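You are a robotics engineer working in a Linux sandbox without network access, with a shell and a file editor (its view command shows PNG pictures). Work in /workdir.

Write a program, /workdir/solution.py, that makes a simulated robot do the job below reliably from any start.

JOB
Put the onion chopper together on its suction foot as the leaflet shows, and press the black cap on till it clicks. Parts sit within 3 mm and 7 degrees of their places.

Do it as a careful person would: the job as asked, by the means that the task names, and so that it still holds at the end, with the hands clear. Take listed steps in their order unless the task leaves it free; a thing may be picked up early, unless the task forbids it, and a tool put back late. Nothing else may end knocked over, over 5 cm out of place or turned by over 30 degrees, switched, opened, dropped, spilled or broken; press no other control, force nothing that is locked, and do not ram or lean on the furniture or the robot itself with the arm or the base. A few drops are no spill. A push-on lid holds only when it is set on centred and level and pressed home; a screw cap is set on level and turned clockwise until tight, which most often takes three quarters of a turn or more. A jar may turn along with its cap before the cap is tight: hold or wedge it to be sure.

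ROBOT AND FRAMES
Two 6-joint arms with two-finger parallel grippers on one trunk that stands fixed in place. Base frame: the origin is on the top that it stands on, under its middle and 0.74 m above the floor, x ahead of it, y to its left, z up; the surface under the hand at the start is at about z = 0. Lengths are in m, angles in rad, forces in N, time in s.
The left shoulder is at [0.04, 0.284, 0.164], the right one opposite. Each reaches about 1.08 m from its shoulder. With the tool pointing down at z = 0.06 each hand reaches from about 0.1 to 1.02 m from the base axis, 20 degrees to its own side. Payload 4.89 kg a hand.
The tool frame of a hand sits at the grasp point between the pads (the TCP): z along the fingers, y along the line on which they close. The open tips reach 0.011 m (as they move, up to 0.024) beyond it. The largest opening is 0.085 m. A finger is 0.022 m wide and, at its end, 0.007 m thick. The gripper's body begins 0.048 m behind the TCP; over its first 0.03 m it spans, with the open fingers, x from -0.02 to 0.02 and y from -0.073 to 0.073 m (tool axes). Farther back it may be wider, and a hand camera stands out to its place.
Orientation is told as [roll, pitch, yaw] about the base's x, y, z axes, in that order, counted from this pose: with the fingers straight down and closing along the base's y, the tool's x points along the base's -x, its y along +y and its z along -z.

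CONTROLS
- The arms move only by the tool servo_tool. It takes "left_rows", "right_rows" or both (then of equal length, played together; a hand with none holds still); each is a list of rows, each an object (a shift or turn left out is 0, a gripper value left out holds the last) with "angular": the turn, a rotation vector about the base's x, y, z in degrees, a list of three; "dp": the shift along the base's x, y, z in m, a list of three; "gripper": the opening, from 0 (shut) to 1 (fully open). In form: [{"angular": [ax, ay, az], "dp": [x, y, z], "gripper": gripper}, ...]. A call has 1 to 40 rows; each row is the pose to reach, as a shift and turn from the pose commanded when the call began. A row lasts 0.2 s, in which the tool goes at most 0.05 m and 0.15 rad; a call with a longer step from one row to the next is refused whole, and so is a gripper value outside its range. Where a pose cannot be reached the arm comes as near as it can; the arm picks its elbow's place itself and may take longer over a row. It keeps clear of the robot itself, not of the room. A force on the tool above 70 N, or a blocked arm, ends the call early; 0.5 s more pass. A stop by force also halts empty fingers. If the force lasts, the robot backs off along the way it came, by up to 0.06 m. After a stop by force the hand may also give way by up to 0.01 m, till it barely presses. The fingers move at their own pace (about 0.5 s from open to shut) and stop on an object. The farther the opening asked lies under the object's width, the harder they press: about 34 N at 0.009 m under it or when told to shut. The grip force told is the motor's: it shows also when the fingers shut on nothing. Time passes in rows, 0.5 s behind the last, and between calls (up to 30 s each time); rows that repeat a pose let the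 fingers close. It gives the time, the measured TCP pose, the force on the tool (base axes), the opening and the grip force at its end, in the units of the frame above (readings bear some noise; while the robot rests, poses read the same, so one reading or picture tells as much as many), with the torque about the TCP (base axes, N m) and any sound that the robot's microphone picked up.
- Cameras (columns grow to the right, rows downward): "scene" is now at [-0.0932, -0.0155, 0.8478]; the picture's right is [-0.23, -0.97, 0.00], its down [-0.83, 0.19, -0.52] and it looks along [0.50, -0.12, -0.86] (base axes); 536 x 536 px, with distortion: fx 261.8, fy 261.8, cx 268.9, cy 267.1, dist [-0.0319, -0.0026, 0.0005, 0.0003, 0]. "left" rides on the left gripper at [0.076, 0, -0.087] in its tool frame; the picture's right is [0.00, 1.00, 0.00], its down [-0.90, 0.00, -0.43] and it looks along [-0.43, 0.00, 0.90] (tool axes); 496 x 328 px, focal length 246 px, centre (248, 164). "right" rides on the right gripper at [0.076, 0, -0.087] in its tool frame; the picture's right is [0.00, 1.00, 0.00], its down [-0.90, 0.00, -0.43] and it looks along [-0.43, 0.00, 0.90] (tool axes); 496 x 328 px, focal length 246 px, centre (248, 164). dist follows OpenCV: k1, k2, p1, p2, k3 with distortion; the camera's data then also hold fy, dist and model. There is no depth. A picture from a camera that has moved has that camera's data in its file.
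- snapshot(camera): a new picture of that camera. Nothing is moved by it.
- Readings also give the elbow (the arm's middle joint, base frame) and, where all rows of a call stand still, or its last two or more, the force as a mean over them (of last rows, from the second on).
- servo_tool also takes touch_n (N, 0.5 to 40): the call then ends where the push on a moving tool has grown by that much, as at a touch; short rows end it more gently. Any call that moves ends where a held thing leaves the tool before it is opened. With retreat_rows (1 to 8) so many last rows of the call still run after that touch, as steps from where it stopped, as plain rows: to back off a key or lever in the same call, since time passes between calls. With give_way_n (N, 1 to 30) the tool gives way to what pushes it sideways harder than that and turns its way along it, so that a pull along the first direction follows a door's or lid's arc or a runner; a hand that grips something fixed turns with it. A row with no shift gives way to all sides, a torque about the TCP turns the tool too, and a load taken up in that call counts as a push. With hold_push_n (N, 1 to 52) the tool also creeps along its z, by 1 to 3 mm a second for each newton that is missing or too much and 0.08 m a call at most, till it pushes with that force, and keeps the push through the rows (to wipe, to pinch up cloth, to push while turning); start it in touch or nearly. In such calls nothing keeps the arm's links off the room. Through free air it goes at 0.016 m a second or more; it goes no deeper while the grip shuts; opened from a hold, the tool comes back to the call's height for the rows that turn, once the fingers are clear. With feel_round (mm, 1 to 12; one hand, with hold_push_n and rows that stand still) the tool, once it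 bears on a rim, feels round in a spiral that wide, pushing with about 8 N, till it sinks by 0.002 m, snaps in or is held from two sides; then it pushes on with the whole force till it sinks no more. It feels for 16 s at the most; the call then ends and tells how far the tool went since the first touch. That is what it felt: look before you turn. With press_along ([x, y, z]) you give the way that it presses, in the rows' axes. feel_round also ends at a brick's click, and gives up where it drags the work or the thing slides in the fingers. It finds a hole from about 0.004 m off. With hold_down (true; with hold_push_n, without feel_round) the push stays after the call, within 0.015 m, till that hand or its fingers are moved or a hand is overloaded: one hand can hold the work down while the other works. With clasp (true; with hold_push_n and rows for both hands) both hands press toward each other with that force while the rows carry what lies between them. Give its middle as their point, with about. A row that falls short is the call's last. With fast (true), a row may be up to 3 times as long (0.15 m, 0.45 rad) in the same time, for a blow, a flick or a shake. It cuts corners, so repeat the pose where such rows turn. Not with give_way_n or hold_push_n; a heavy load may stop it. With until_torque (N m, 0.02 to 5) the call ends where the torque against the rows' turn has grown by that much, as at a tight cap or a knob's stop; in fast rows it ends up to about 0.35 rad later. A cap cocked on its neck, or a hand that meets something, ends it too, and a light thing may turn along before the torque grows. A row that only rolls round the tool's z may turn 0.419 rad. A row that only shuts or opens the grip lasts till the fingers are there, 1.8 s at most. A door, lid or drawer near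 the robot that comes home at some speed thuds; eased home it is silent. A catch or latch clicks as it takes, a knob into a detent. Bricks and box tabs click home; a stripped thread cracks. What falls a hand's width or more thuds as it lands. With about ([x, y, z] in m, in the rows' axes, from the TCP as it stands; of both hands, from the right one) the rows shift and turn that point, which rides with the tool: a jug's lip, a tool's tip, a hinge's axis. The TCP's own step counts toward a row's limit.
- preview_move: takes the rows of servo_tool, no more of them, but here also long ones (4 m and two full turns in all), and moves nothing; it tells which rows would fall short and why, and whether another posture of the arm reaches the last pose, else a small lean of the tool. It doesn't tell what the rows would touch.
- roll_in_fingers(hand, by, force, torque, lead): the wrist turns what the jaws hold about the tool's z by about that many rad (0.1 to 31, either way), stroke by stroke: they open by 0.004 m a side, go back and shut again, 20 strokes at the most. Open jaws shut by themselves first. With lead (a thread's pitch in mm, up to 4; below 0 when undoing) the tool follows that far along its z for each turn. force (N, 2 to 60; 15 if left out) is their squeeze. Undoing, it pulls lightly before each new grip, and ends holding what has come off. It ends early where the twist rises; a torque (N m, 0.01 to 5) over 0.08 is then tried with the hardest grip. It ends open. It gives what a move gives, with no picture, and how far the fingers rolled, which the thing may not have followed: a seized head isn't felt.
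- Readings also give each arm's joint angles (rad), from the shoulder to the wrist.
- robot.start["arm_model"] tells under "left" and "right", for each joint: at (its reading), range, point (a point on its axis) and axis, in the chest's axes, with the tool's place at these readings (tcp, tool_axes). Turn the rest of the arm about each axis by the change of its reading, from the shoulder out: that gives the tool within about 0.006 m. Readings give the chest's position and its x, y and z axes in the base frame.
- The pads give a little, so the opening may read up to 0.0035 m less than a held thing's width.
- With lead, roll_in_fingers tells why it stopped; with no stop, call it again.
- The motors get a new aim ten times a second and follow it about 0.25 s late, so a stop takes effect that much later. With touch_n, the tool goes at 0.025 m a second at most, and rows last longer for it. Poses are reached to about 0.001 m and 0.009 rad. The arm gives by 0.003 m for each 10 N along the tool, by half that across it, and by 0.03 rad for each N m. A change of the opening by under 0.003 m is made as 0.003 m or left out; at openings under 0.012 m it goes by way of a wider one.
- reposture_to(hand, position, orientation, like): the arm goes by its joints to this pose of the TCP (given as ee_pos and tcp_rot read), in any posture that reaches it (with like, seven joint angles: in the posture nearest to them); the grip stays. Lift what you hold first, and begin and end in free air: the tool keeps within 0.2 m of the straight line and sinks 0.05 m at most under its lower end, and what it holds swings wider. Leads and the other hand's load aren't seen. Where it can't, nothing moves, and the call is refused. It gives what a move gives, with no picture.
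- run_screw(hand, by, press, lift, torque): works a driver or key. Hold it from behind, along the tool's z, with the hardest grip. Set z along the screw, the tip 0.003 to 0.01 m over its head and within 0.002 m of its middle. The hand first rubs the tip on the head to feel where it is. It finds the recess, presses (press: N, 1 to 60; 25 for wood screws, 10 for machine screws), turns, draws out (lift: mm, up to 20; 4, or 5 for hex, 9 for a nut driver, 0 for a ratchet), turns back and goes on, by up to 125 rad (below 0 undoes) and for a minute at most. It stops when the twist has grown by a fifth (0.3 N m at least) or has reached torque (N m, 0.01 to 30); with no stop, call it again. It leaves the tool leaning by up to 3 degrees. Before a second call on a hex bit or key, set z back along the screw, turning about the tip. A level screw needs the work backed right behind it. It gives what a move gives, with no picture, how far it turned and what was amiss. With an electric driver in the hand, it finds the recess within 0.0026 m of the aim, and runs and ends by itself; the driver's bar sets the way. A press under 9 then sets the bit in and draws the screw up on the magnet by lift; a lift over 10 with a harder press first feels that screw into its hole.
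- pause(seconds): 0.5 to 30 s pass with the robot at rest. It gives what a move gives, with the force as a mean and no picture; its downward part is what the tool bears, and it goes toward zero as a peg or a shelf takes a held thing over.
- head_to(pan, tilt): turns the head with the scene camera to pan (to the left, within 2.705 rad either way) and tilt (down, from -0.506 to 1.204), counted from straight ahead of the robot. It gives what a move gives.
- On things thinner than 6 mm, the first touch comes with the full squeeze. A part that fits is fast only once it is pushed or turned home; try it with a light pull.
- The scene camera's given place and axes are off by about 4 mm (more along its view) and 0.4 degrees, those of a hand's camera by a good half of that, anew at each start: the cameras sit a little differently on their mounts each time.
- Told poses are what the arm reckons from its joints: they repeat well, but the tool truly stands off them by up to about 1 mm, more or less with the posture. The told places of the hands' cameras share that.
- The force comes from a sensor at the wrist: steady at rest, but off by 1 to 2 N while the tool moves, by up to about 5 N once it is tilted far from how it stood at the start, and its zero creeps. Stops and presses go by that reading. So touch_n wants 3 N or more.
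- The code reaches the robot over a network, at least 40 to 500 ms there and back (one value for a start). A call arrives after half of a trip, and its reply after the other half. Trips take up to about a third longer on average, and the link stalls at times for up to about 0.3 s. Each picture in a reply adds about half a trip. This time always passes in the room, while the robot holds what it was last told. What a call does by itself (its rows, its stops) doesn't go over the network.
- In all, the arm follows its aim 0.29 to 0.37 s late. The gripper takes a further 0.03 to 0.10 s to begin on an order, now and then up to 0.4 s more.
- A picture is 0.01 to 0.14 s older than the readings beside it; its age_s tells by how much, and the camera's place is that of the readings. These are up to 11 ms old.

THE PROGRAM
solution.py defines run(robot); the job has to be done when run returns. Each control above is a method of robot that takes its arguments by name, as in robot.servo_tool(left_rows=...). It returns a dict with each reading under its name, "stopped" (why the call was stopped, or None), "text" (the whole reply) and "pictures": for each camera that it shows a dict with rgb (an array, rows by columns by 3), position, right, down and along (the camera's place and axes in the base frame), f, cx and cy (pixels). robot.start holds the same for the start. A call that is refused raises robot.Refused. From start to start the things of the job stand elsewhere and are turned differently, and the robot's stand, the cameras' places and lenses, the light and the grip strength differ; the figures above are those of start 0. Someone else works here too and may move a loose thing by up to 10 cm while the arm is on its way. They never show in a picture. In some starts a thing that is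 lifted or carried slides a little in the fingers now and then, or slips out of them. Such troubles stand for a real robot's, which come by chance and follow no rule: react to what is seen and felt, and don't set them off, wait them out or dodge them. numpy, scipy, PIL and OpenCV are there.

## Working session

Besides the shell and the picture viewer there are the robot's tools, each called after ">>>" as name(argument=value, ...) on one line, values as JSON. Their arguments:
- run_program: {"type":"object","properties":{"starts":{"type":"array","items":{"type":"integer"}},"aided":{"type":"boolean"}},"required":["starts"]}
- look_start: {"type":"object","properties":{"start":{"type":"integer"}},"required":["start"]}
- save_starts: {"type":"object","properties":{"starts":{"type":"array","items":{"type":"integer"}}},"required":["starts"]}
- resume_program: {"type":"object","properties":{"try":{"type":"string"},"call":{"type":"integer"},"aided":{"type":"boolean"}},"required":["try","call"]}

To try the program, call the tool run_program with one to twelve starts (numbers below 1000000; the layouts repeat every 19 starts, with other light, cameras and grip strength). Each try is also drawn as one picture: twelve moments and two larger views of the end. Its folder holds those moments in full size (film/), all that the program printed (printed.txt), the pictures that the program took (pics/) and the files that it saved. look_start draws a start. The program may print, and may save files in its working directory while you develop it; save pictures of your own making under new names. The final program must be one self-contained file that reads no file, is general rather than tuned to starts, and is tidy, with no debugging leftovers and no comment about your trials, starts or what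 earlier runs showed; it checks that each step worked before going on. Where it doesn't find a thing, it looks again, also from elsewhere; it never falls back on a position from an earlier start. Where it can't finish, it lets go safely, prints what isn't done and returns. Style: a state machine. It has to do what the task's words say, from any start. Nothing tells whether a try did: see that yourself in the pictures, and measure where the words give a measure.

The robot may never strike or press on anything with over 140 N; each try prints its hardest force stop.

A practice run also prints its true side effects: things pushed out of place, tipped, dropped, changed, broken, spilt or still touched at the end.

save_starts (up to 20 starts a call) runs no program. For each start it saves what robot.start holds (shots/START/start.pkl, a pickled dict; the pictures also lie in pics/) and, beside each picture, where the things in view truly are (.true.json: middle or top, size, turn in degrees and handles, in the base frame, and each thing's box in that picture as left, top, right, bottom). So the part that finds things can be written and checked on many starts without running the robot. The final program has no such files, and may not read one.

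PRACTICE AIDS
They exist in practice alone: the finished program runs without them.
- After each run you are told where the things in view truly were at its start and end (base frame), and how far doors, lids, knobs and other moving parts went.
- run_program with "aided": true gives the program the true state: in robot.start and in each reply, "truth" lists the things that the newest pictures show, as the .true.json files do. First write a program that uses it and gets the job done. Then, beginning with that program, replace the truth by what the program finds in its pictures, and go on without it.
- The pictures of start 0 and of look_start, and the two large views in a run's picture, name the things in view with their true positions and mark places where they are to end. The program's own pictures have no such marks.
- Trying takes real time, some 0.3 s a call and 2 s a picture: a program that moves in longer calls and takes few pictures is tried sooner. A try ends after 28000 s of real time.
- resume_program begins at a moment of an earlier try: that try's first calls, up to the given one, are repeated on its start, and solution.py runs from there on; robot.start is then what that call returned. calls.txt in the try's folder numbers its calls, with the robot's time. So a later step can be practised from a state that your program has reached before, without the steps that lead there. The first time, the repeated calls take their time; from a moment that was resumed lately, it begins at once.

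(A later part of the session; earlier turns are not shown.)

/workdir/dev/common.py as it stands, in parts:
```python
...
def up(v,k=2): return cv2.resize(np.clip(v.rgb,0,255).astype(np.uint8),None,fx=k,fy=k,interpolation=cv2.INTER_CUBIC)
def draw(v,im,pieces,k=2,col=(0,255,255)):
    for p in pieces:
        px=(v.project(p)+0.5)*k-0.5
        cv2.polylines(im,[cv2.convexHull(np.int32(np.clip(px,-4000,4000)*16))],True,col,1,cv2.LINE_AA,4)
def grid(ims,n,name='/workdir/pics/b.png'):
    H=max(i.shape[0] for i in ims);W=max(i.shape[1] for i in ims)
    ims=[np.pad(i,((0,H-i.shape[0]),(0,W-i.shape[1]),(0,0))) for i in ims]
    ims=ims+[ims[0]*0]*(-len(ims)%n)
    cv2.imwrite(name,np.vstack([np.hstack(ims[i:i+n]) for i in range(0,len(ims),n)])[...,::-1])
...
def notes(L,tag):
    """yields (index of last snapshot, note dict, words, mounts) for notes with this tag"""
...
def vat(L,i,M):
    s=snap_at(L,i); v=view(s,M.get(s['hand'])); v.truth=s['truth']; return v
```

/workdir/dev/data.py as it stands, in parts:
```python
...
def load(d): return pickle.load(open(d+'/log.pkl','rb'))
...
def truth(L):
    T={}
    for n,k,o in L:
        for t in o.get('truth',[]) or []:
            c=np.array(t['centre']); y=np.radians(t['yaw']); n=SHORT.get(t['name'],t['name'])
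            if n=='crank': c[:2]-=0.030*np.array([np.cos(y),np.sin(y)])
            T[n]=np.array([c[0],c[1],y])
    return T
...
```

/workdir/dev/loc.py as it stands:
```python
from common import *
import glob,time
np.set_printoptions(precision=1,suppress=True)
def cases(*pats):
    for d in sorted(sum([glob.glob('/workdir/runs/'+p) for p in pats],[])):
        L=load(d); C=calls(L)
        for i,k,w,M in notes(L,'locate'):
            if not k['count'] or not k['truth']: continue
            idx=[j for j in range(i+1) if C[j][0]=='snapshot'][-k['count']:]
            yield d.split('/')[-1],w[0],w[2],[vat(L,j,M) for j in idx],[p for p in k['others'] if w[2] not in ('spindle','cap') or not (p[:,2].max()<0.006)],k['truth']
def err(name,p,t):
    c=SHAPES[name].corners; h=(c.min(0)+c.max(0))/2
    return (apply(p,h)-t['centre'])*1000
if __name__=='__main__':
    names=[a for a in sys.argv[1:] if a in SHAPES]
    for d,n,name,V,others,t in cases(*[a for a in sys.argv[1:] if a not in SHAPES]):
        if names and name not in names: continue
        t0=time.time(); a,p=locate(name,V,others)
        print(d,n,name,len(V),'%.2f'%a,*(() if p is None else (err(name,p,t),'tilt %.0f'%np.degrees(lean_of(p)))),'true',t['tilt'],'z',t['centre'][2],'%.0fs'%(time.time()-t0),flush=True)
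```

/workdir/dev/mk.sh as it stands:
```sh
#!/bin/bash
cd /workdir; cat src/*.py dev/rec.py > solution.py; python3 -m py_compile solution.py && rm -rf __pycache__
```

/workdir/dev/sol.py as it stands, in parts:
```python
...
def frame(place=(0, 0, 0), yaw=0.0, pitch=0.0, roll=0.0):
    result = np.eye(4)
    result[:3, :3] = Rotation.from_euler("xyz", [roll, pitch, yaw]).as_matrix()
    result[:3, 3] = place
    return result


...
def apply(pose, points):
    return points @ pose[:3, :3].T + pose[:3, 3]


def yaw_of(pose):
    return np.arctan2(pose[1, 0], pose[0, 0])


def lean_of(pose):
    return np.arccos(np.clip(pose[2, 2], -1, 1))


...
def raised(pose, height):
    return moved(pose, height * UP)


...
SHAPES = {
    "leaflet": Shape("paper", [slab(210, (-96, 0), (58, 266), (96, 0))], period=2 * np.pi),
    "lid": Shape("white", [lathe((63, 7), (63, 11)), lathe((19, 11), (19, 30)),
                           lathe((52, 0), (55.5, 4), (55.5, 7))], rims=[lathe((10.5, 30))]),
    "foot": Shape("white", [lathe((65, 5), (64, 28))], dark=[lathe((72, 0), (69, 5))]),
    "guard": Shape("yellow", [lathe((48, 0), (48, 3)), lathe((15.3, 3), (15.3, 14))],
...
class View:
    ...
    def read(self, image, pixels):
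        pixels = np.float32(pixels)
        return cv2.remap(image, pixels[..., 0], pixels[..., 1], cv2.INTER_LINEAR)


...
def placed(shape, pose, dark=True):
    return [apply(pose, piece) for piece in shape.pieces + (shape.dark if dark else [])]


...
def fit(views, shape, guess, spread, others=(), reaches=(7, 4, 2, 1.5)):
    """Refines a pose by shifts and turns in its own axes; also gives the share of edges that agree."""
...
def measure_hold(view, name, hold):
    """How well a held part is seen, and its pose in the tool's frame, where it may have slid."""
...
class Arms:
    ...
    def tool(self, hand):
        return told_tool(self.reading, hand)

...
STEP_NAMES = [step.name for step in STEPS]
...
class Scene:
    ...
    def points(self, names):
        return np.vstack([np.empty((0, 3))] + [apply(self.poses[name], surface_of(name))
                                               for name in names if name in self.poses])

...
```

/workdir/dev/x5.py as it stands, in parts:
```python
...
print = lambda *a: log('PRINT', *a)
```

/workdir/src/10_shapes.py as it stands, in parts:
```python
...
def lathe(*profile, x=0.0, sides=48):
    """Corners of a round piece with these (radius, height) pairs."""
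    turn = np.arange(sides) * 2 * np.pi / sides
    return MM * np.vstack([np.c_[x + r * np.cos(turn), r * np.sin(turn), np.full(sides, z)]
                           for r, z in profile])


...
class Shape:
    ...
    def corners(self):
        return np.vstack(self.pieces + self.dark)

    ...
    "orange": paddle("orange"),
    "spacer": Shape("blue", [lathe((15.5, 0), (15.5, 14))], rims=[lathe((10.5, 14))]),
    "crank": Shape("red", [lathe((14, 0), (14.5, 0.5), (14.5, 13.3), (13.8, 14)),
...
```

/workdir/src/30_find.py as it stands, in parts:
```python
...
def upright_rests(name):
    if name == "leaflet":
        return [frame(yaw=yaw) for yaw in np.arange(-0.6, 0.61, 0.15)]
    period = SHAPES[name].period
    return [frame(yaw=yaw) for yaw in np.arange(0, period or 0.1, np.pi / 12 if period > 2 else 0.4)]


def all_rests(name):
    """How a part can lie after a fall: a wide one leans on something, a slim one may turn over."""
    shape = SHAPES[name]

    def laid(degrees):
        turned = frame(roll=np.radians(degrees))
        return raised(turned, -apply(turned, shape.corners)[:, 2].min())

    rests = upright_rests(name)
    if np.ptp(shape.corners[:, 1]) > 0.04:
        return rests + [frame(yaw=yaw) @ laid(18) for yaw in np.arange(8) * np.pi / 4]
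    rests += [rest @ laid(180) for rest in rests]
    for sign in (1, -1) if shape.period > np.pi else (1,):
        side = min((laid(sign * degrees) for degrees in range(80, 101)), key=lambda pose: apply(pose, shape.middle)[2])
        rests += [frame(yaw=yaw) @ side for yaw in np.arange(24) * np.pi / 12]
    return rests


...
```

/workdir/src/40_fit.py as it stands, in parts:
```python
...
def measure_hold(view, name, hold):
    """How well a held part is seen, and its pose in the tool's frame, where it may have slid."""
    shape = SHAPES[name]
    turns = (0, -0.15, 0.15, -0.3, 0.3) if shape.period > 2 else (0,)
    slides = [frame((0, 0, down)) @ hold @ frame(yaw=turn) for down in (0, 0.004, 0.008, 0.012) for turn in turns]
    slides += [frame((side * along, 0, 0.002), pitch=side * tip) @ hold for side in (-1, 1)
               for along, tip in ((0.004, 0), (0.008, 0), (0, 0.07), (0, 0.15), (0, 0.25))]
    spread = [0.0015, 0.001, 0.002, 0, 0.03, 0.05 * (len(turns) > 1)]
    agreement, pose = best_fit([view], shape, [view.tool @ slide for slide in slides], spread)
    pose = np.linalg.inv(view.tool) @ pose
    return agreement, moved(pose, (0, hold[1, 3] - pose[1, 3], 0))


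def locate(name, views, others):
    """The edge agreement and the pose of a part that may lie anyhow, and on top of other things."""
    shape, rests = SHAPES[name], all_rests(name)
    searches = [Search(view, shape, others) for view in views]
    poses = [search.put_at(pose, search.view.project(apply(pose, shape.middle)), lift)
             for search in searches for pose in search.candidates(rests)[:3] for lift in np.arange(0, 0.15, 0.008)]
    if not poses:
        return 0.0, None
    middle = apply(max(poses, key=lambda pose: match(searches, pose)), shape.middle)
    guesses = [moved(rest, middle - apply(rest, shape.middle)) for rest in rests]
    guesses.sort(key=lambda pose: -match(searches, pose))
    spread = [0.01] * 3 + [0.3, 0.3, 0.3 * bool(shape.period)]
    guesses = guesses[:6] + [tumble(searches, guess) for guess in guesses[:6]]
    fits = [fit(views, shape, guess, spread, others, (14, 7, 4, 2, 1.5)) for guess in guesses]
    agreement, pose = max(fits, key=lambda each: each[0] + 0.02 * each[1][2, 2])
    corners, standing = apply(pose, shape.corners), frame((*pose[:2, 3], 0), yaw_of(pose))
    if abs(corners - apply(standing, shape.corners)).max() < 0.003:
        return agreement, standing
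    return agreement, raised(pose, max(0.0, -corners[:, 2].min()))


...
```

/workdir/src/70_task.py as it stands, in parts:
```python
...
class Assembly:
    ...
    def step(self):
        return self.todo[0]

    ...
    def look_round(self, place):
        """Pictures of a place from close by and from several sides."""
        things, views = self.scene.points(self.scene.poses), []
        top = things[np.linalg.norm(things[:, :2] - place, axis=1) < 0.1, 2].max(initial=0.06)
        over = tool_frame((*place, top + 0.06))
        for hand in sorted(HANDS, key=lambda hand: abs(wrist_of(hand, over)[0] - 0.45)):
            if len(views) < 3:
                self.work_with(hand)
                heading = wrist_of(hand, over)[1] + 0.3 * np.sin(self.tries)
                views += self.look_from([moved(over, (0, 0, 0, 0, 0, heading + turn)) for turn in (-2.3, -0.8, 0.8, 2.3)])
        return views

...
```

View /workdir/pics/b.png

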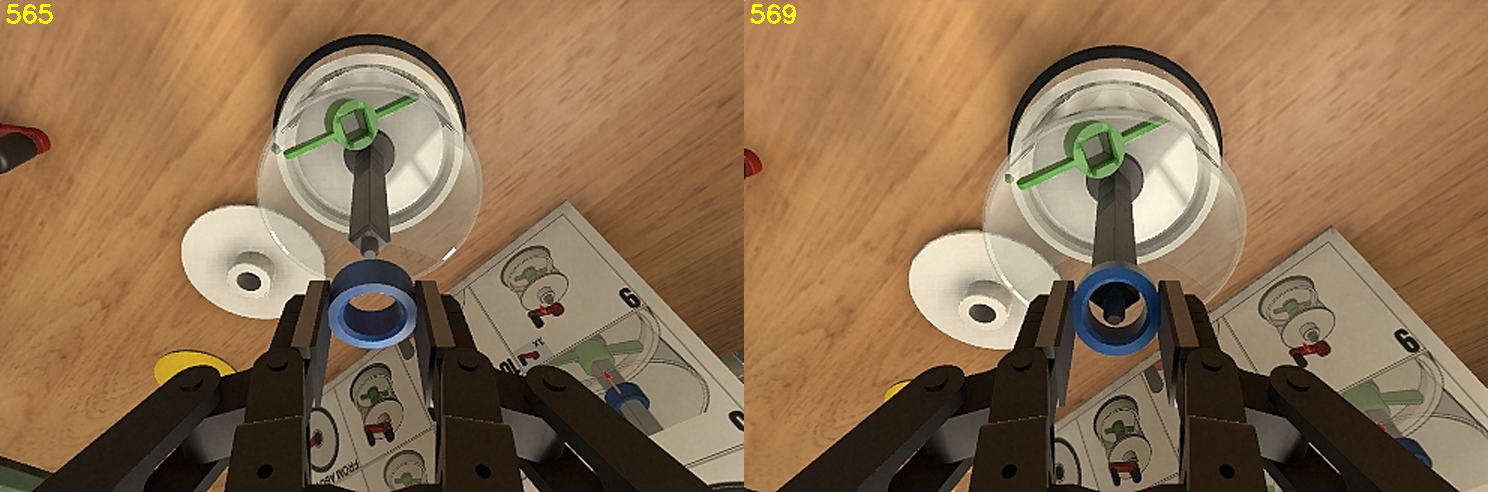

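```bash
cd /workdir/dev; cat > t20.py <<'E'
from common import *
L=load('/workdir/runs/023_start80')
ims=[]
for i,k,w,M in notes(L,'hold'):
    if int(w[0]) in (565,569,573,577):
        v=vat(L,i,M); h=k['hold']; a,p=measure_hold(v,'spacer',h)
        K=6; im=up(v,K); im0=im.copy()
        draw(v,im,placed(SHAPES['spacer'],v.tool@h)+[apply(v.tool@h,r) for r in SHAPES['spacer'].rims],K,(255,0,0))
        draw(v,im,placed(SHAPES['spacer'],v.tool@p)+[apply(v.tool@p,r) for r in SHAPES['spacer'].rims],K,(0,255,0))
        ims.append(im[150*K:260*K,200*K:300*K]); print(w[0],a,v.truth and [t for t in v.truth if 'spacer' in t['name']], np.degrees(lean_of(v.tool@p)))
grid(ims,4)
E
python3 t20.py
```

```text
Traceback (most recent call last):
  File "/workdir/dev/t20.py", line 10, in <module>
    ims.append(im[150*K:260*K,200*K:300*K]); print(w[0],a,v.truth and [t for t in v.truth if 'spacer' in t['name']], np.degrees(lean_of(v.tool@p)))
                                                                                                         ~^^^^^^^^
TypeError: string indices must be integers, not 'str'
```

View /workdir/pics/b.png

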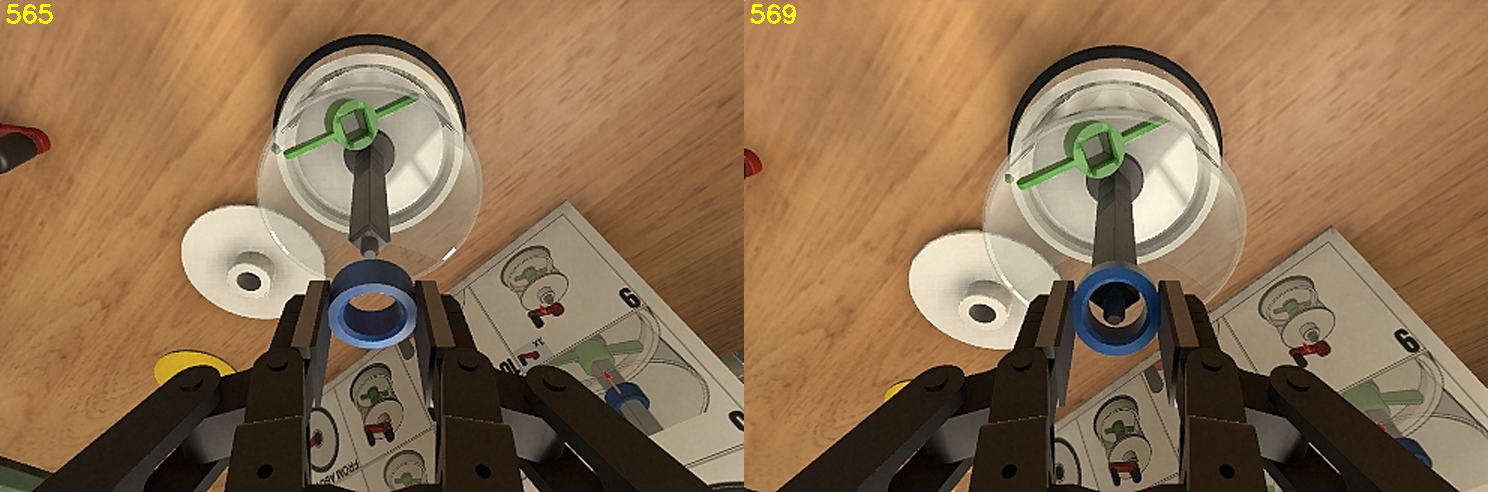

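```bash
cd /workdir/dev; sed -i "s/v.truth and \[t for t in v.truth if 'spacer' in t\['name'\]\]/v.truth.get('spacer')/" t20.py; python3 t20.py
```

```text
565 0.6851852 {'name': 'spacer ring', 'centre': [0.37, -0.049, 0.175], 'size': [0.031, 0.031, 0.014], 'yaw': 108.0, 'tilt': 179, 'foot_top_z': [0.168, 0.183]} 3.917108910898792
569 0.7827283 {'name': 'spacer ring', 'centre': [0.368, -0.047, 0.14], 'size': [0.031, 0.031, 0.014], 'yaw': 107.0, 'tilt': 154, 'foot_top_z': [0.125, 0.156]} 3.723514714025137
573 0.754717 {'name': 'spacer ring', 'centre': [0.365, -0.044, 0.141], 'size': [0.031, 0.031, 0.014], 'yaw': 107.0, 'tilt': 149, 'foot_top_z': [0.124, 0.158]} 0.4612854877002598
577 0.84475935 {'name': 'spacer ring', 'centre': [0.367, -0.045, 0.141], 'size': [0.031, 0.031, 0.014], 'yaw': 107.0, 'tilt': 149, 'foot_top_z': [0.124, 0.157]} 5.923458912514464
```

View /workdir/pics/b.png

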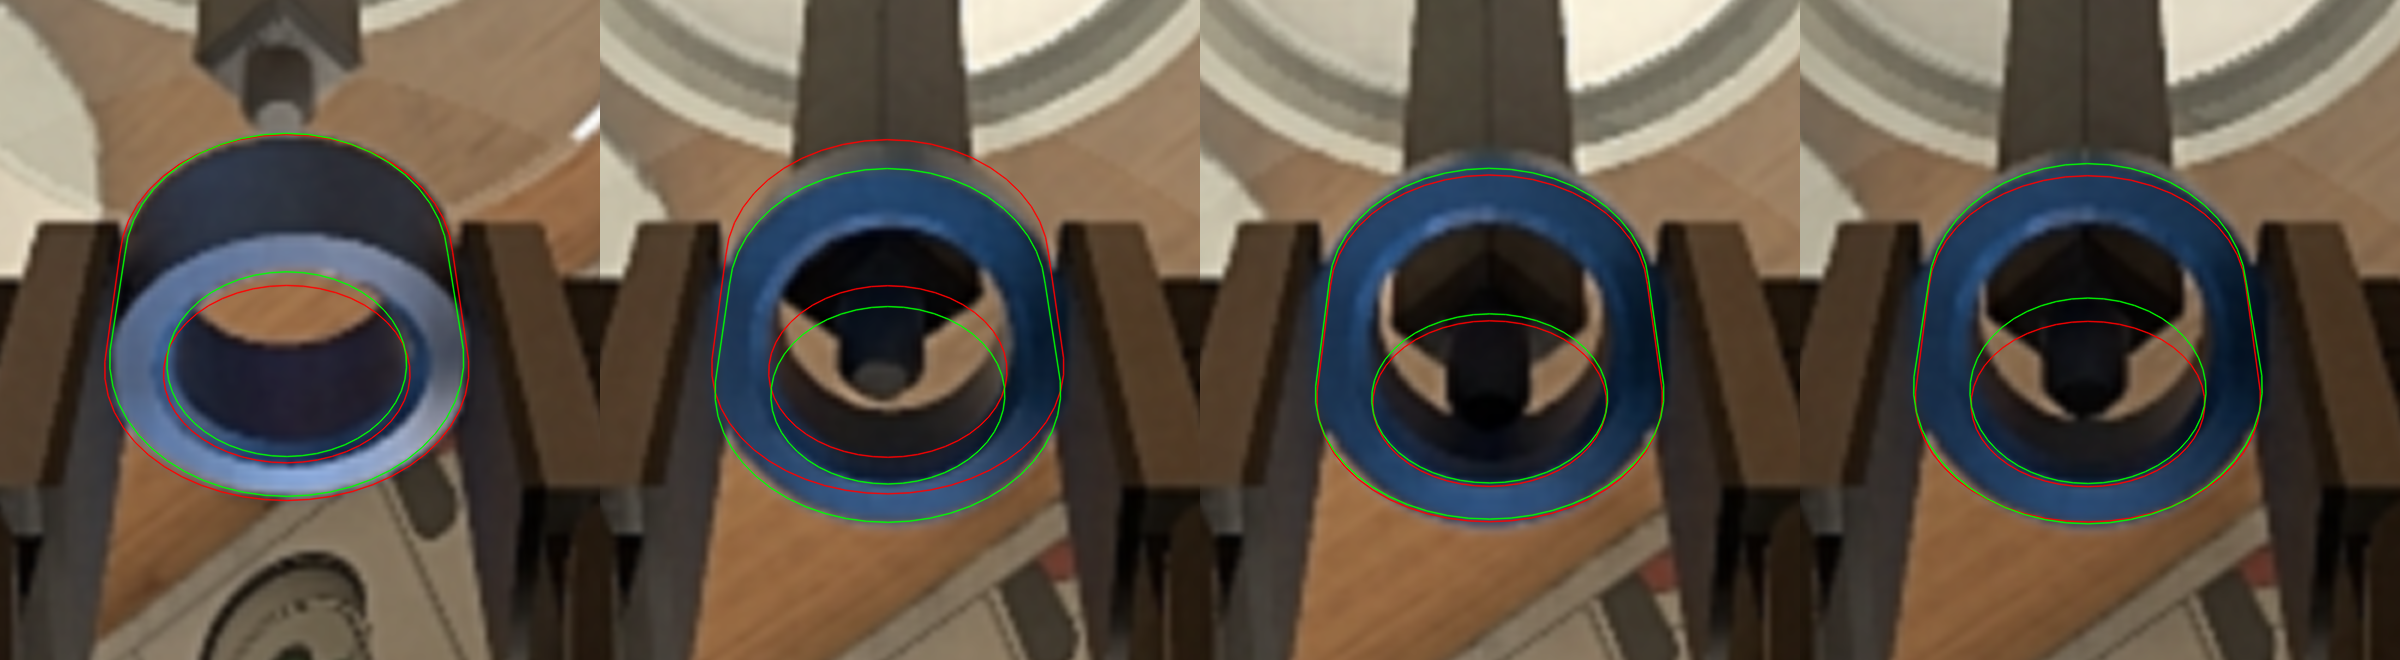

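```bash
cd /workdir/dev; cat > t21.py <<'E'
from common import *
from multiprocessing import Pool
np.set_printoptions(precision=1,suppress=True)
def dl(a,b):
    d=np.linalg.inv(a)@b
    return np.r_[d[:3,3]*1000,np.degrees(cv2.Rodrigues(d[:3,:3])[0].ravel())]
def one(d):
    L=load(d); out=[]
    for i,k,w,M in notes(L,'hold'):
        name=w[2]; v=vat(L,i,M); h=k['hold']; a,p=measure_hold(v,name,h)
        a0,p0=fit([v],SHAPES[name],v.tool@h,[0.0005,0.0007,0.0005,0,0,0.01*(SHAPES[name].period>2)],(),(2,1.5))
        c=SHAPES[name].corners; m=(c.min(0)+c.max(0))/2
        t=v.truth.get(name) if v.truth else None
        e0=e1=np.zeros(3)
        if t: e0=(apply(v.tool@h,m)-t['centre'])*1000; e1=(apply(v.tool@p,m)-t['centre'])*1000
        ch=np.linalg.inv(h)@p
        if lean_of(ch)<(0.125 if name not in('bowl','spindle') else 0.025): ch=frame(ch[:3,3],yaw_of(ch))
        shift,turn=np.linalg.norm(ch[:3,3]*(1,1,.7)),max(lean_of(ch),abs(yaw_of(ch)))
        out.append((d.split('/')[-1],w[0],name,a,a0,shift*1000,np.degrees(turn),dl(h,p),e0,e1,t and t['tilt']))
    return out
if __name__=='__main__':
    ds=sorted(sum([glob.glob('/workdir/runs/'+p) for p in sys.argv[1:]],[]))
    R=sum(Pool(6).map(one,ds),[])
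    print(len(R))
    for r in R:
        if r[5]>2.0 or r[6]>2.3: print(r[0],r[1],r[2],'a %.2f a0 %.2f shift %.1f turn %.1f'%r[3:7],r[7],'e0',r[8],'e1',r[9],r[10])
    for n in STEP_NAMES:
        q=np.array([(r[3],r[4],r[5]) for r in R if r[2]==n and r[5]<2 and r[6]<2.3])
        print(n,len(q),'a',np.percentile(q[:,0],[0,50]).round(2).tolist(),'a0',np.percentile(q[:,1],[0,50]).round(2).tolist(),'gain max %.2f'%(q[:,0]-q[:,1]).max())
E
nproc; time python3 t21.py '019_*' '020_*' '018_*'
```

```text
2
255
018_start40 76 bowl a 0.76 a0 0.23 shift 4.8 turn 0.0 [-1.3  0.  -6.6  0.   1.4 -0. ] e0 [ 1.  -0.6  4.6] e1 [ 0.9 -0.3 -2. ] 0
018_start40 137 green a 0.80 a0 0.17 shift 2.6 turn 7.2 [ 2.6  0.  -0.6  0.1  3.  -7.2] e0 [ 0.5  2.3 -0.1] e1 [ 0.4 -0.7 -0.7] 1
018_start40 200 orange a 0.78 a0 0.62 shift 2.8 turn 0.4 [ 0.6  0.  -4.   0.   2.2 -0.4] e0 [ 0.2  0.2 -1.2] e1 [ 1.3  0.3 -5.2] 1
018_start40 318 cap a 0.89 a0 0.13 shift 7.6 turn 0.0 [-7.6  0.  -0.7  0.  -0.9 -0. ] e0 [ 3.9 -7.2 -0.2] e1 [ 0.7 -0.2 -0.9] 0
018_start43 101 spindle a 0.93 a0 0.65 shift 3.3 turn 0.0 [ 0.4  0.  -4.7 -0.   0.9 -0. ] e0 [ 0.1 -0.6  1.5] e1 [ 1.4 -0.6 -3.2] 0
018_start43 133 green a 0.91 a0 0.38 shift 0.9 turn 9.6 [-0.7  0.  -0.8 -0.  -0.4 -9.6] e0 [-0.3 -0.3 -0.2] e1 [-0.4 -1.1 -1. ] 0
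018_start43 166 spacer a 0.92 a0 0.44 shift 2.0 turn 0.0 [ 1.1  0.  -2.5  0.   1.  -0. ] e0 [-0.3 -0.1  0.7] e1 [ 0.5 -1.  -1.8] 0
018_start43 172 spacer a 0.89 a0 0.43 shift 2.2 turn 0.0 [ 1.   0.  -2.8  0.   1.4  0. ] e0 [-0.5  0.3  1. ] e1 [ 0.3 -0.6 -1.8] 0
018_start43 177 spacer a 0.91 a0 0.43 shift 2.0 turn 0.0 [ 1.2  0.  -2.3  0.   1.4 -0. ] e0 [-0.9  0.6  0.2] e1 [ 0.  -0.4 -2.1] 0
018_start43 189 spacer a 0.94 a0 0.33 shift 3.6 turn 0.0 [ 2.4  0.  -3.7 -0.   1.9 -0. ] e0 [-0.6  0.4  0.8] e1 [ 1.2 -1.5 -2.9] 0
018_start43 357 crank a 0.92 a0 0.29 shift 0.4 turn 3.1 [ 0.  -0.   0.5 -0.   3.2  3.1] e0 [-1.8  0.9  1.2] e1 [-0.2 -0.3  0. ] 4
018_start44 101 spindle a 0.94 a0 0.46 shift 5.6 turn 0.0 [ 0.5  0.  -8.   0.   0.1  0. ] e0 [0.4 0.1 4.7] e1 [ 1.   0.1 -3.3] 1
018_start44 188 orange a 0.77 a0 0.40 shift 0.9 turn 6.4 [ 0.9  0.   0.1 -0.   0.1 -6.4] e0 [-0.6  0.4 -1.5] e1 [ 0.3  0.4 -1.4] 0
018_start46 221 guard a 0.86 a0 0.37 shift 4.5 turn 0.0 [ 0.5  0.  -6.4 -0.   0.2  0. ] e0 [-1.5 -1.1  5.5] e1 [-1.1 -0.7 -0.9] 1
018_start47 79 bowl a 0.84 a0 0.18 shift 5.2 turn 0.0 [-1.   0.  -7.2  0.   0.7 -0. ] e0 [ 0.1 -0.   5.4] e1 [-0.3  0.4 -1.8] 0
018_start47 104 spindle a 0.94 a0 0.79 shift 2.9 turn 0.0 [ 0.4  0.  -4.2  0.   0.6  0. ] e0 [ 0.1 -0.2  0.4] e1 [ 1.1 -0.2 -3.7] 1
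018_start47 131 green a 0.79 a0 0.34 shift 1.8 turn 8.7 [ 1.8  0.  -0.7 -0.1 -0.9 -8.7] e0 [-0.1  1.  -0.9] e1 [-0.  -0.6 -1.6] 0
018_start48 76 bowl a 0.81 a0 0.36 shift 2.6 turn 0.0 [-2.4  0.  -1.5  0.   0.9  0. ] e0 [ 0.7 -0.3  0. ] e1 [-0.6  1.  -1.4] 0
018_start48 125 green a 0.87 a0 0.35 shift 0.8 turn 7.8 [-0.3  0.  -1.1  0.1 -0.8  7.8] e0 [-0.1  0.4 -0.3] e1 [-0.1  0.9 -1.3] 0
018_start49 216 green a 0.65 a0 0.29 shift 0.7 turn 8.0 [-0.6  0.  -0.6 -0.  -0.6 -8. ] e0 [ 0.7  1.5 -0.9] e1 [ 0.8  2.2 -1.4] 0
018_start49 268 orange a 0.66 a0 0.36 shift 1.2 turn 5.2 [-1.2  0.   0.1  0.  -0.3  5.2] e0 [ 0.6  0.8 -1.3] e1 [-0.7  0.8 -1.2] 0
018_start50 234 green a 0.81 a0 0.64 shift 2.2 turn 0.1 [-2.   0.  -1.3  0.   6.9  0.1] e0 [ 0.1  0.9 -0.3] e1 [ 0.1  0.1 -1.7] 0
018_start50 396 crank a 0.84 a0 0.44 shift 4.7 turn 0.4 [-4.3 -0.1  2.8  0.   2.1  0.4] e0 [-0.4 -2.4 -0.7] e1 [-0.3  1.1  0.9] 3
018_start50 402 crank a 0.77 a0 0.31 shift 4.5 turn 0.4 [-4.  -0.1  3.  -0.  -0.9  0.4] e0 [ 0.5 -3.4 -2.5] e1 [0.3 0.9 1. ] 1
018_start50 408 crank a 0.73 a0 0.23 shift 7.1 turn 0.1 [-5.6 -0.   6.3  0.   4.3  0.1] e0 [ 0.1 -3.9 -2.7] e1 [0.1 0.1 1.3] 4
018_start50 414 crank a 0.66 a0 0.22 shift 6.9 turn 0.1 [-5.3 -0.   6.3 -0.   1.4 -0.1] e0 [ 1.1 -4.3 -4.5] e1 [0.7 0.5 1.1] 1
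019_start51 229 green a 0.76 a0 0.46 shift 0.6 turn 5.6 [ 0.5  0.  -0.5 -0.   0.7 -5.6] e0 [ 0.1 -1.2 -0.5] e1 [ 0.1 -0.5 -1. ] 0
020_start59 94 spindle a 0.95 a0 0.87 shift 5.3 turn 0.0 [ 2.3  0.  -6.7  0.  -0.3  0. ] e0 [-1.3 -0.   0. ] e1 [ 0.7 -0.1 -6.7] 0
020_start59 145 spacer a 1.00 a0 0.45 shift 2.2 turn 0.0 [ 1.8  0.  -1.8  0.   1.7  0. ] e0 [-1.9 -1.1 -0.5] e1 [ 0.  -0.4 -2.3] 0
020_start59 149 spacer a 0.96 a0 0.42 shift 2.3 turn 0.0 [ 1.7  0.  -2.1  0.   2.2  0. ] e0 [-2.1 -0.6  0.2] e1 [-0.2  0.1 -1.9] 1
020_start59 153 spacer a 0.70 a0 0.55 shift 4.8 turn 0.0 [ 3.6  0.  -4.4  0.   1.5 -0. ] e0 [-2.2 -0.9 -0.8] e1 [ 1.4  0.4 -5.3] 9
020_start59 246 crank a 0.84 a0 0.76 shift 2.2 turn 0.3 [-2.2  0.   0.7 -0.   3.2 -0.3] e0 [-0.8  0.9 -0.2] e1 [-0.9  1.9 -1.2] 0
020_start63 275 crank a 0.74 a0 0.23 shift 9.5 turn 9.3 [ 5.6  5.6 -7.7  6.1 -7.  -0.3] e0 [-0.2 -7.5  9.7] e1 [-0.4 -3.5  5.3] 24
020_start64 69 bowl a 0.77 a0 0.29 shift 5.3 turn 0.0 [-1.8  0.  -7.2  0.   1.2  0. ] e0 [-0.1  0.3  5.4] e1 [-0.8  0.9 -1.8] 0
020_start64 111 green a 0.76 a0 0.48 shift 0.4 turn 7.2 [-0.   0.   0.6  0.1  1.2 -7.2] e0 [-0.6  1.1 -0.7] e1 [-0.6  0.9 -0.1] 0
020_start69 69 bowl a 0.92 a0 0.19 shift 4.4 turn 0.0 [-0.8  0.  -6.2  0.   0.9 -0. ] e0 [-0.  -0.5  4.8] e1 [-0.1 -0.5 -1.3] 0
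020_start69 232 green a 0.83 a0 0.74 shift 2.5 turn 0.4 [ 2.2  0.  -1.7  0.  -2.4 -0.4] e0 [ 0.4 -1.5  0.1] e1 [ 0.4  0.3 -1.6] 0
020_start69 352 crank a 0.88 a0 0.39 shift 2.6 turn 0.7 [ 2.5 -0.   0.4 -0.  -0.5  0.7] e0 [0.1 0.6 0.1] e1 [ 0.4 -1.7  0.8] 0
020_start70 272 crank a 0.79 a0 0.39 shift 3.7 turn 1.0 [-2.5  2.5 -1.3  0.  -0.5 -1. ] e0 [ 0.5 -0.7 -1.2] e1 [ 3.2 -2.7 -2.3] 4
020_start72 78 bowl a 0.79 a0 0.30 shift 2.9 turn 4.8 [ 2.7  0.  -1.6  0.  -4.8 -0. ] e0 [-0.3  0.   0.6] e1 [-0.8  0.5 -1.1] 4
020_start72 128 green a 0.81 a0 0.65 shift 2.1 turn 1.1 [ 2.   0.  -0.8  0.  -2.1 -1.1] e0 [-0.4  2.1  0.1] e1 [-0.5  0.4 -0.7] 1
020_start72 132 green a 0.84 a0 0.63 shift 2.4 turn 1.1 [ 2.2  0.  -1.3  0.  -1.6 -1.1] e0 [ 0.1  1.6 -0.3] e1 [ 0.1 -0.3 -1.6] 0
020_start72 144 green a 0.85 a0 0.70 shift 2.1 turn 1.1 [ 1.9  0.  -1.1  0.  -1.6 -1.1] e0 [-0.3  1.8 -0.6] e1 [-0.4  0.1 -1.7] 0
020_start75 70 bowl a 0.72 a0 0.27 shift 2.4 turn 0.0 [-1.9  0.  -2.1  0.   0.8  0. ] e0 [0.2 0.6 0.2] e1 [-0.8  1.6 -1.9] 0
bowl 25 a [0.7, 0.79] a0 [0.27, 0.46] gain max 0.54
spindle 25 a [0.9, 0.99] a0 [0.51, 0.9] gain max 0.49
green 19 a [0.73, 0.84] a0 [0.43, 0.64] gain max 0.46
spacer 32 a [0.87, 0.95] a0 [0.23, 0.7] gain max 0.77
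orange 22 a [0.69, 0.78] a0 [0.28, 0.7] gain max 0.54
guard 23 a [0.76, 0.91] a0 [0.55, 0.89] gain max 0.23
lid 23 a [0.78, 0.93] a0 [0.64, 0.9] gain max 0.24
crank 21 a [0.73, 0.84] a0 [0.18, 0.75] gain max 0.68
cap 21 a [0.76, 0.97] a0 [0.04, 0.93] gain max 0.96
real	0m25.350s
user	0m47.570s
sys	0m1.323s
```

```bash
cd /workdir/dev; cat > t22.py <<'E'
from common import *
from multiprocessing import Pool
np.set_printoptions(precision=1,suppress=True)
from t21 import dl
def one(d):
    L=load(d); out=[]; prev=None
    for i,k,w,M in notes(L,'hold'):
        name=w[2]; v=vat(L,i,M); h=k['hold']; a,p=measure_hold(v,name,h)
        t=v.truth.get(name) if v.truth else None
        if not t or t['tilt']>2: continue
        c=SHAPES[name].corners; m=(c.min(0)+c.max(0))/2
        tr=apply(np.linalg.inv(v.tool),np.array(t['centre']))
        a2,p2=fit([v],SHAPES[name],v.tool@h,[0.002,0.001,0.0003,0,0.005,0.05*(SHAPES[name].period>2)],(),(7,4,2,1.5))
        p2=np.linalg.inv(v.tool)@p2
        out.append((name,a,(apply(h,m)-tr)*1000,(apply(p,m)-tr)*1000,(apply(p2,m)-tr)*1000,a2,d.split('/')[-1],w[0]))
    return out
if __name__=='__main__':
    ds=sorted(sum([glob.glob('/workdir/runs/'+p) for p in sys.argv[1:]],[]))
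    R=sum(Pool(2).map(one,ds),[])
    for n in STEP_NAMES:
        q=[r for r in R if r[0]==n and np.linalg.norm(r[2])<3.5]
        print(n,len(q),*[f'{np.mean([r[j] for r in q],0)} sd {np.std([r[j] for r in q],0)} |' for j in (2,3,4)])
E
time python3 t22.py '019_*' '020_*' '018_*'; grep -h -c 'hold' ../runs/020_*/log.txt | tr '\n' ' '
```

```text
bowl 27 [ 0.5 -0.1 -0.1] sd [0.9 0.5 0.5] | [ 1.  -0.1  1.3] sd [0.9 0.5 0.3] | [ 0.4 -0.1  0.9] sd [0.9 0.7 0.4] |
spindle 27 [ 1.  -0.2 -0.1] sd [0.7 0.3 0.8] | [ 0.6 -0.2  1.1] sd [0.9 0.3 1.4] | [ 1.  -0.2 -0.1] sd [0.8 0.7 0.8] |
green 31 [ 0.8 -0.1  0.2] sd [0.9 0.4 0.5] | [ 0.5 -0.1  1.1] sd [0.7 0.4 0.5] | [ 1.1 -0.2  0.2] sd [0.8 0.8 0.5] |
spacer 37 [ 0.6 -0.2  0.4] sd [0.9 0.4 1. ] | [-0.3 -0.2  2. ] sd [0.6 0.4 0.5] | [ 0.8 -0.1  0.5] sd [0.9 0.9 1. ] |
orange 25 [ 0.8 -0.   0.1] sd [0.9 0.4 0.6] | [ 0.6 -0.   0.6] sd [0.8 0.4 1.1] | [ 1.  -0.2  0.1] sd [0.8 0.8 0.6] |
guard 23 [0. 0. 0.] sd [0.8 0.3 0.6] | [0.1 0.  1. ] sd [0.7 0.3 0.4] | [ 0.4 -0.4  0.3] sd [0.7 0.6 0.5] |
lid 23 [ 0.6  0.1 -0.2] sd [0.9 0.3 0.6] | [0.5 0.1 0.9] sd [0.7 0.3 0.3] | [ 0.7 -0.   0.3] sd [0.7 0.7 0.5] |
crank 22 [ 0.5 -0.2 -0. ] sd [0.7 0.4 0.4] | [ 0.8 -0.1 -0.5] sd [0.7 0.5 0.6] | [ 0.6 -0.2 -0.1] sd [0.8 0.8 0.4] |
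cap 21 [0.9 0.2 0.1] sd [0.9 0.4 0.6] | [ 1.4  0.2 -0.1] sd [0.9 0.4 0.4] | [ 1.4  0.2 -0. ] sd [1.1 0.6 0.7] |
9 9 11 10 9 10 10 11 15 9 9 9 
real	0m26.958s
user	0m50.845s
sys	0m0.614s
```

```bash
cd /workdir; cp -r src bak/v4a; python3 - <<'E'
import re
def sub(f,a,b):
    s=open(f).read(); assert s.count(a)==1,(f,a,s.count(a)); open(f,'w').write(s.replace(a,b))
sub('src/10_shapes.py','[lathe((15.5, 0), (15.5, 14))]','[lathe((15.3, 0), (15.3, 14))]')
sub('src/70_task.py','''        things, views = self.scene.points(self.scene.poses), []
        top = things[np.linalg.norm(things[:, :2] - place, axis=1) < 0.1, 2].max(initial=0.06)
''','''        things, views = self.scene.points(self.scene.poses), []
        own_top = 0.03 + SHAPES[self.step.name].corners[:, 2].max()
        top = things[np.linalg.norm(things[:, :2] - place, axis=1) < 0.1, 2].max(initial=max(own_top, 0.06))
''')
E
cd dev; python3 t22.py '019_*' '020_*' '018_*' | grep spacer; python3 loc.py '023_*' spindle lid
```

```text
spacer 37 [ 0.6 -0.2  0.4] sd [0.9 0.4 1. ] | [ 0.  -0.2  1.6] sd [0.6 0.4 0.5] | [ 0.9 -0.1  0.5] sd [0.8 0.8 0.9] |
023_start76 187 spindle 4 0.95 [-0.7  1.1 -0.5] tilt 0 true 0 z 0.082 4s
023_start76 247 spindle 4 0.97 [-0.8  1.1 -0.6] tilt 0 true 0 z 0.082 4s
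023_start76 307 spindle 4 0.98 [-0.9  1.1 -0.4] tilt 0 true 0 z 0.082 4s
023_start76 1189 lid 4 0.87 [-0.3 -0.9 10.1] tilt 0 true 180 z 0.015 6s
023_start76 1236 lid 3 0.87 [-0.2 -0.9  9.6] tilt 0 true 180 z 0.015 4s
023_start76 1283 lid 3 0.88 [-0.2 -0.8 10.3] tilt 0 true 180 z 0.015 4s
023_start76 1331 lid 4 0.88 [-0.3 -1.   9.8] tilt 0 true 180 z 0.015 5s
023_start76 1378 lid 3 0.88 [-0.2 -0.9 10.1] tilt 0 true 180 z 0.015 4s
023_start77 149 spindle 4 0.93 [-0.4 -0.9  0. ] tilt 0 true 0 z 0.062 2s
023_start77 220 spindle 4 1.00 [ 0.   1.1 -0.5] tilt 0 true 0 z 0.082 4s
023_start77 277 spindle 4 1.00 [-0.1  1.  -0.6] tilt 0 true 0 z 0.082 4s
023_start77 334 spindle 4 0.92 [-0.   1.  -0.5] tilt 0 true 0 z 0.082 4s
023_start77 391 spindle 4 0.99 [ 0.   1.3 -0.5] tilt 0 true 0 z 0.082 4s
023_start77 448 spindle 4 0.99 [-0.1  1.2 -0.6] tilt 0 true 0 z 0.082 4s
023_start77 505 spindle 4 0.98 [-0.1  1.2 -0.6] tilt 0 true 0 z 0.082 4s
023_start77 562 spindle 4 1.00 [-0.   1.  -0.4] tilt 0 true 0 z 0.082 4s
023_start77 619 spindle 4 1.00 [-0.1  1.2 -0.4] tilt 0 true 0 z 0.082 4s
023_start77 676 spindle 4 0.96 [ 0.   1.1 -0.5] tilt 0 true 0 z 0.082 4s
023_start78 192 spindle 4 0.28 [ -3.4 -42.3 -49.9] tilt 112 true 50 z 0.1 5s
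023_start78 205 spindle 4 0.28 [ -3.1  29.9 -15.1] tilt 9 true 50 z 0.1 4s
023_start78 262 spindle 4 0.22 [-27.  -12.8 -39.5] tilt 84 true 50 z 0.1 4s
023_start78 275 spindle 4 0.35 [  2.8 -10.7 -12.6] tilt 128 true 50 z 0.1 5s
023_start78 332 spindle 4 0.28 [-24.4 -63.8 -72.5] tilt 93 true 50 z 0.1 4s
023_start78 345 spindle 4 0.38 [  7.3 207.8 -75.1] tilt 109 true 50 z 0.1 5s
023_start78 385 spindle 4 0.41 [  6.1 -43.6 -38. ] tilt 175 true 50 z 0.1 3s
023_start78 397 spindle 4 0.62 [-0.1  1.  -1.8] tilt 50 true 50 z 0.1 5s
023_start78 466 spindle 4 0.24 [ -1.4 -44.6 -47.9] tilt 95 true 50 z 0.1 5s
023_start78 478 spindle 4 0.32 [-17.9   1.4 -21.4] tilt 70 true 50 z 0.1 4s
023_start79 201 spindle 4 0.98 [-0.4  0.1 -0.9] tilt 0 true 0 z 0.082 3s
023_start79 258 spindle 4 0.94 [-0.6 -0.  -0.7] tilt 0 true 0 z 0.082 3s
023_start79 315 spindle 4 0.99 [-0.4  0.  -0.9] tilt 0 true 0 z 0.082 3s
023_start79 372 spindle 4 0.97 [-0.5 -0.  -0.8] tilt 0 true 0 z 0.082 4s
023_start79 429 spindle 4 0.97 [-0.4  0.1 -0.8] tilt 0 true 0 z 0.082 3s
023_start79 486 spindle 4 0.99 [-0.4  0.2 -0.8] tilt 0 true 0 z 0.082 4s
023_start79 543 spindle 4 0.97 [-0.4  0.1 -0.9] tilt 0 true 0 z 0.082 4s
023_start79 600 spindle 4 0.97 [-0.5  0.1 -0.9] tilt 0 true 0 z 0.082 3s
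023_start79 657 spindle 4 0.98 [-0.5  0.2 -0.8] tilt 0 true 0 z 0.082 3s
023_start79 714 spindle 4 0.99 [-0.3  0.2 -0.8] tilt 0 true 0 z 0.082 4s
023_start80 181 spindle 4 0.99 [-0.5  1.6  0. ] tilt 0 true 0 z 0.062 3s
023_start80 1106 lid 4 0.36 [-0.9 24.   5.5] tilt 47 true 74 z 0.062 3s
023_start80 1118 lid 4 0.40 [-1.2 23.2  8.6] tilt 36 true 74 z 0.062 4s
023_start80 1158 lid 4 0.39 [-2.  23.5  5.8] tilt 48 true 74 z 0.062 4s
023_start80 1170 lid 4 0.33 [-12.1  40.5 -13.7] tilt 14 true 74 z 0.062 3s
023_start80 1210 lid 4 0.32 [-6.9 29.2 26.9] tilt 36 true 74 z 0.062 4s
023_start80 1222 lid 4 0.44 [-36.   98.7  -9.4] tilt 13 true 74 z 0.062 4s
023_start80 1262 lid 4 0.38 [-1.2 23.6  4.9] tilt 48 true 74 z 0.062 3s
023_start80 1274 lid 4 0.40 [-1.2 23.   8. ] tilt 37 true 74 z 0.062 3s
023_start80 1314 lid 4 0.39 [-1.4 23.5  5.1] tilt 48 true 74 z 0.062 3s
023_start80 1326 lid 4 0.38 [ -8.6  30.9 -17.1] tilt 38 true 74 z 0.062 3s
```

```bash
cd /workdir; python3 - <<'E'
def sub(f,a,b):
    s=open(f).read(); assert s.count(a)==1,(f,a,s.count(a)); open(f,'w').write(s.replace(a,b))
sub('src/30_find.py','''def all_rests(name):
    """How a part can lie after a fall: a wide one leans on something, a slim one may turn over."""
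    shape = SHAPES[name]

    def laid(degrees):
        turned = frame(roll=np.radians(degrees))
        return raised(turned, -apply(turned, shape.corners)[:, 2].min())

    rests = upright_rests(name)
    if np.ptp(shape.corners[:, 1]) > 0.04:
        return rests + [frame(yaw=yaw) @ laid(18) for yaw in np.arange(8) * np.pi / 4]
    rests += [rest @ laid(180) for rest in rests]
    for sign in (1, -1) if shape.period > np.pi else (1,):
        side = min((laid(sign * degrees) for degrees in range(80, 101)), key=lambda pose: apply(pose, shape.middle)[2])
        rests += [frame(yaw=yaw) @ side for yaw in np.arange(24) * np.pi / 12]
    return rests
''','''def tipped(shape, degrees):
    """A pose that touches the table, rolled by so much."""
    turned = frame(roll=np.radians(degrees))
    return raised(turned, -apply(turned, shape.corners)[:, 2].min())


def all_round(pose, headings):
    return [frame(yaw=2 * np.pi * k / headings) @ pose for k in range(headings)]


def all_rests(name):
    """How a part can lie after a fall: a wide one leans on something, a slim one may turn over."""
    shape, rests = SHAPES[name], upright_rests(name)
    if np.ptp(shape.corners[:, 1]) > 0.04:
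        return rests + all_round(tipped(shape, 18), 8)
    rests += [rest @ tipped(shape, 180) for rest in rests]
    for sign in (1, -1) if shape.period > np.pi else (1,):
        sides = [tipped(shape, sign * degrees) for degrees in range(80, 101)]
        rests += all_round(min(sides, key=lambda pose: apply(pose, shape.middle)[2]), 24)
    return rests
''')
sub('src/40_fit.py','''    shape, rests = SHAPES[name], all_rests(name)
''','''    shape = SHAPES[name]
    rests = all_rests(name) + all_round(tipped(shape, 45), 12) + all_round(tipped(shape, 70), 12)
''')
E
cd dev; python3 loc.py '023_start78' '023_start80' spindle lid
```

```text
023_start78 192 spindle 4 0.97 [-0.2  0.5 -0.9] tilt 50 true 50 z 0.1 6s
023_start78 205 spindle 4 0.96 [-0.2  0.7 -0.8] tilt 50 true 50 z 0.1 6s
023_start78 262 spindle 4 0.25 [-13.4 -21.9 -37.3] tilt 63 true 50 z 0.1 6s
023_start78 275 spindle 4 0.65 [ 0.2  0.9 -1.5] tilt 50 true 50 z 0.1 7s
023_start78 332 spindle 4 0.25 [ 17.9 -41.2 -41.5] tilt 101 true 50 z 0.1 5s
023_start78 345 spindle 4 0.95 [-0.2  0.8 -0.8] tilt 50 true 50 z 0.1 8s
023_start78 385 spindle 4 0.70 [ 0.2  0.6 -0.4] tilt 50 true 50 z 0.1 4s
023_start78 397 spindle 4 0.98 [-0.   0.9 -1.1] tilt 50 true 50 z 0.1 5s
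023_start78 466 spindle 4 0.30 [-25.9 -34.4 -44.4] tilt 47 true 50 z 0.1 6s
023_start78 478 spindle 4 0.41 [-9.2  2.3 -9.8] tilt 59 true 50 z 0.1 6s
023_start80 181 spindle 4 0.99 [-0.5  1.6  0. ] tilt 0 true 0 z 0.062 3s
023_start80 1106 lid 4 0.80 [1.4 0.2 0.7] tilt 74 true 74 z 0.062 5s
023_start80 1118 lid 4 0.83 [ 1.3 -0.4  0.7] tilt 74 true 74 z 0.062 5s
023_start80 1158 lid 4 0.87 [ 1.3 -0.2  0.8] tilt 74 true 74 z 0.062 5s
023_start80 1170 lid 4 0.88 [ 1.4 -0.   0.8] tilt 74 true 74 z 0.062 5s
023_start80 1210 lid 4 0.88 [ 1.5 -0.1  0.8] tilt 74 true 74 z 0.062 5s
023_start80 1222 lid 4 0.81 [1.1 0.1 0.6] tilt 73 true 74 z 0.062 5s
023_start80 1262 lid 4 0.77 [ 1.4 -0.2  0.8] tilt 74 true 74 z 0.062 5s
023_start80 1274 lid 4 0.86 [ 1.4 -0.3  0.7] tilt 74 true 74 z 0.062 5s
023_start80 1314 lid 4 0.83 [ 1.5 -0.2  0.8] tilt 74 true 74 z 0.062 5s
023_start80 1326 lid 4 0.87 [ 1.3 -0.2  0.7] tilt 74 true 74 z 0.062 5s
```

```bash
cd /workdir/dev; python3 t21.py '019_*' '020_*' '018_*' > /tmp/before.txt; cd ..; python3 - <<'E'
def sub(f,a,b):
    s=open(f).read(); assert s.count(a)==1,(f,a,s.count(a)); open(f,'w').write(s.replace(a,b))
sub('src/40_fit.py','(0, 0.15), (0, 0.25))]','(0, 0.15), (0, 0.25), (0, 0.4), (0, 0.52))]')
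E
cd dev; python3 t21.py '019_*' '020_*' '018_*' > /tmp/after.txt; diff /tmp/before.txt /tmp/after.txt; grep -c . /tmp/after.txt; grep spacer /tmp/after.txt; python3 t20.py
```

```text
50
018_start43 189 spacer a 0.93 a0 0.64 shift 2.8 turn 0.0 [ 1.9  0.  -3.   0.   1.9 -0. ] e0 [-0.6  0.4  0.8] e1 [ 0.8 -1.1 -2.3] 0
020_start59 153 spacer a 0.70 a0 0.56 shift 4.1 turn 0.0 [ 3.1  0.  -3.8  0.   1.5 -0. ] e0 [-2.2 -0.9 -0.8] e1 [ 0.9  0.3 -4.6] 9
020_start75 142 spacer a 0.96 a0 0.77 shift 2.0 turn 0.0 [ 1.2  0.  -2.4  0.   0.8  0. ] e0 [-0.8  1.1 -0.4] e1 [ 0.1  0.1 -2.8] 0
spacer 36 a [0.88, 0.95] a0 [0.18, 0.74] gain max 0.82
565 0.66972476 {'name': 'spacer ring', 'centre': [0.37, -0.049, 0.175], 'size': [0.031, 0.031, 0.014], 'yaw': 108.0, 'tilt': 179, 'foot_top_z': [0.168, 0.183]} 3.8900579152771138
569 0.79863846 {'name': 'spacer ring', 'centre': [0.368, -0.047, 0.14], 'size': [0.031, 0.031, 0.014], 'yaw': 107.0, 'tilt': 154, 'foot_top_z': [0.125, 0.156]} 4.243530691095186
573 0.7358491 {'name': 'spacer ring', 'centre': [0.365, -0.044, 0.141], 'size': [0.031, 0.031, 0.014], 'yaw': 107.0, 'tilt': 149, 'foot_top_z': [0.124, 0.158]} 0.5071171150744795
577 0.81189245 {'name': 'spacer ring', 'centre': [0.367, -0.045, 0.141], 'size': [0.031, 0.031, 0.014], 'yaw': 107.0, 'tilt': 149, 'foot_top_z': [0.124, 0.157]} 5.937749859586041
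```

```bash
cd /workdir; sed -i 's/(0, 0.25), (0, 0.4), (0, 0.52))\]/(0, 0.25))]/' src/40_fit.py; dev/mk.sh; cp -r src bak/v4b
```

```text
(no output)
```

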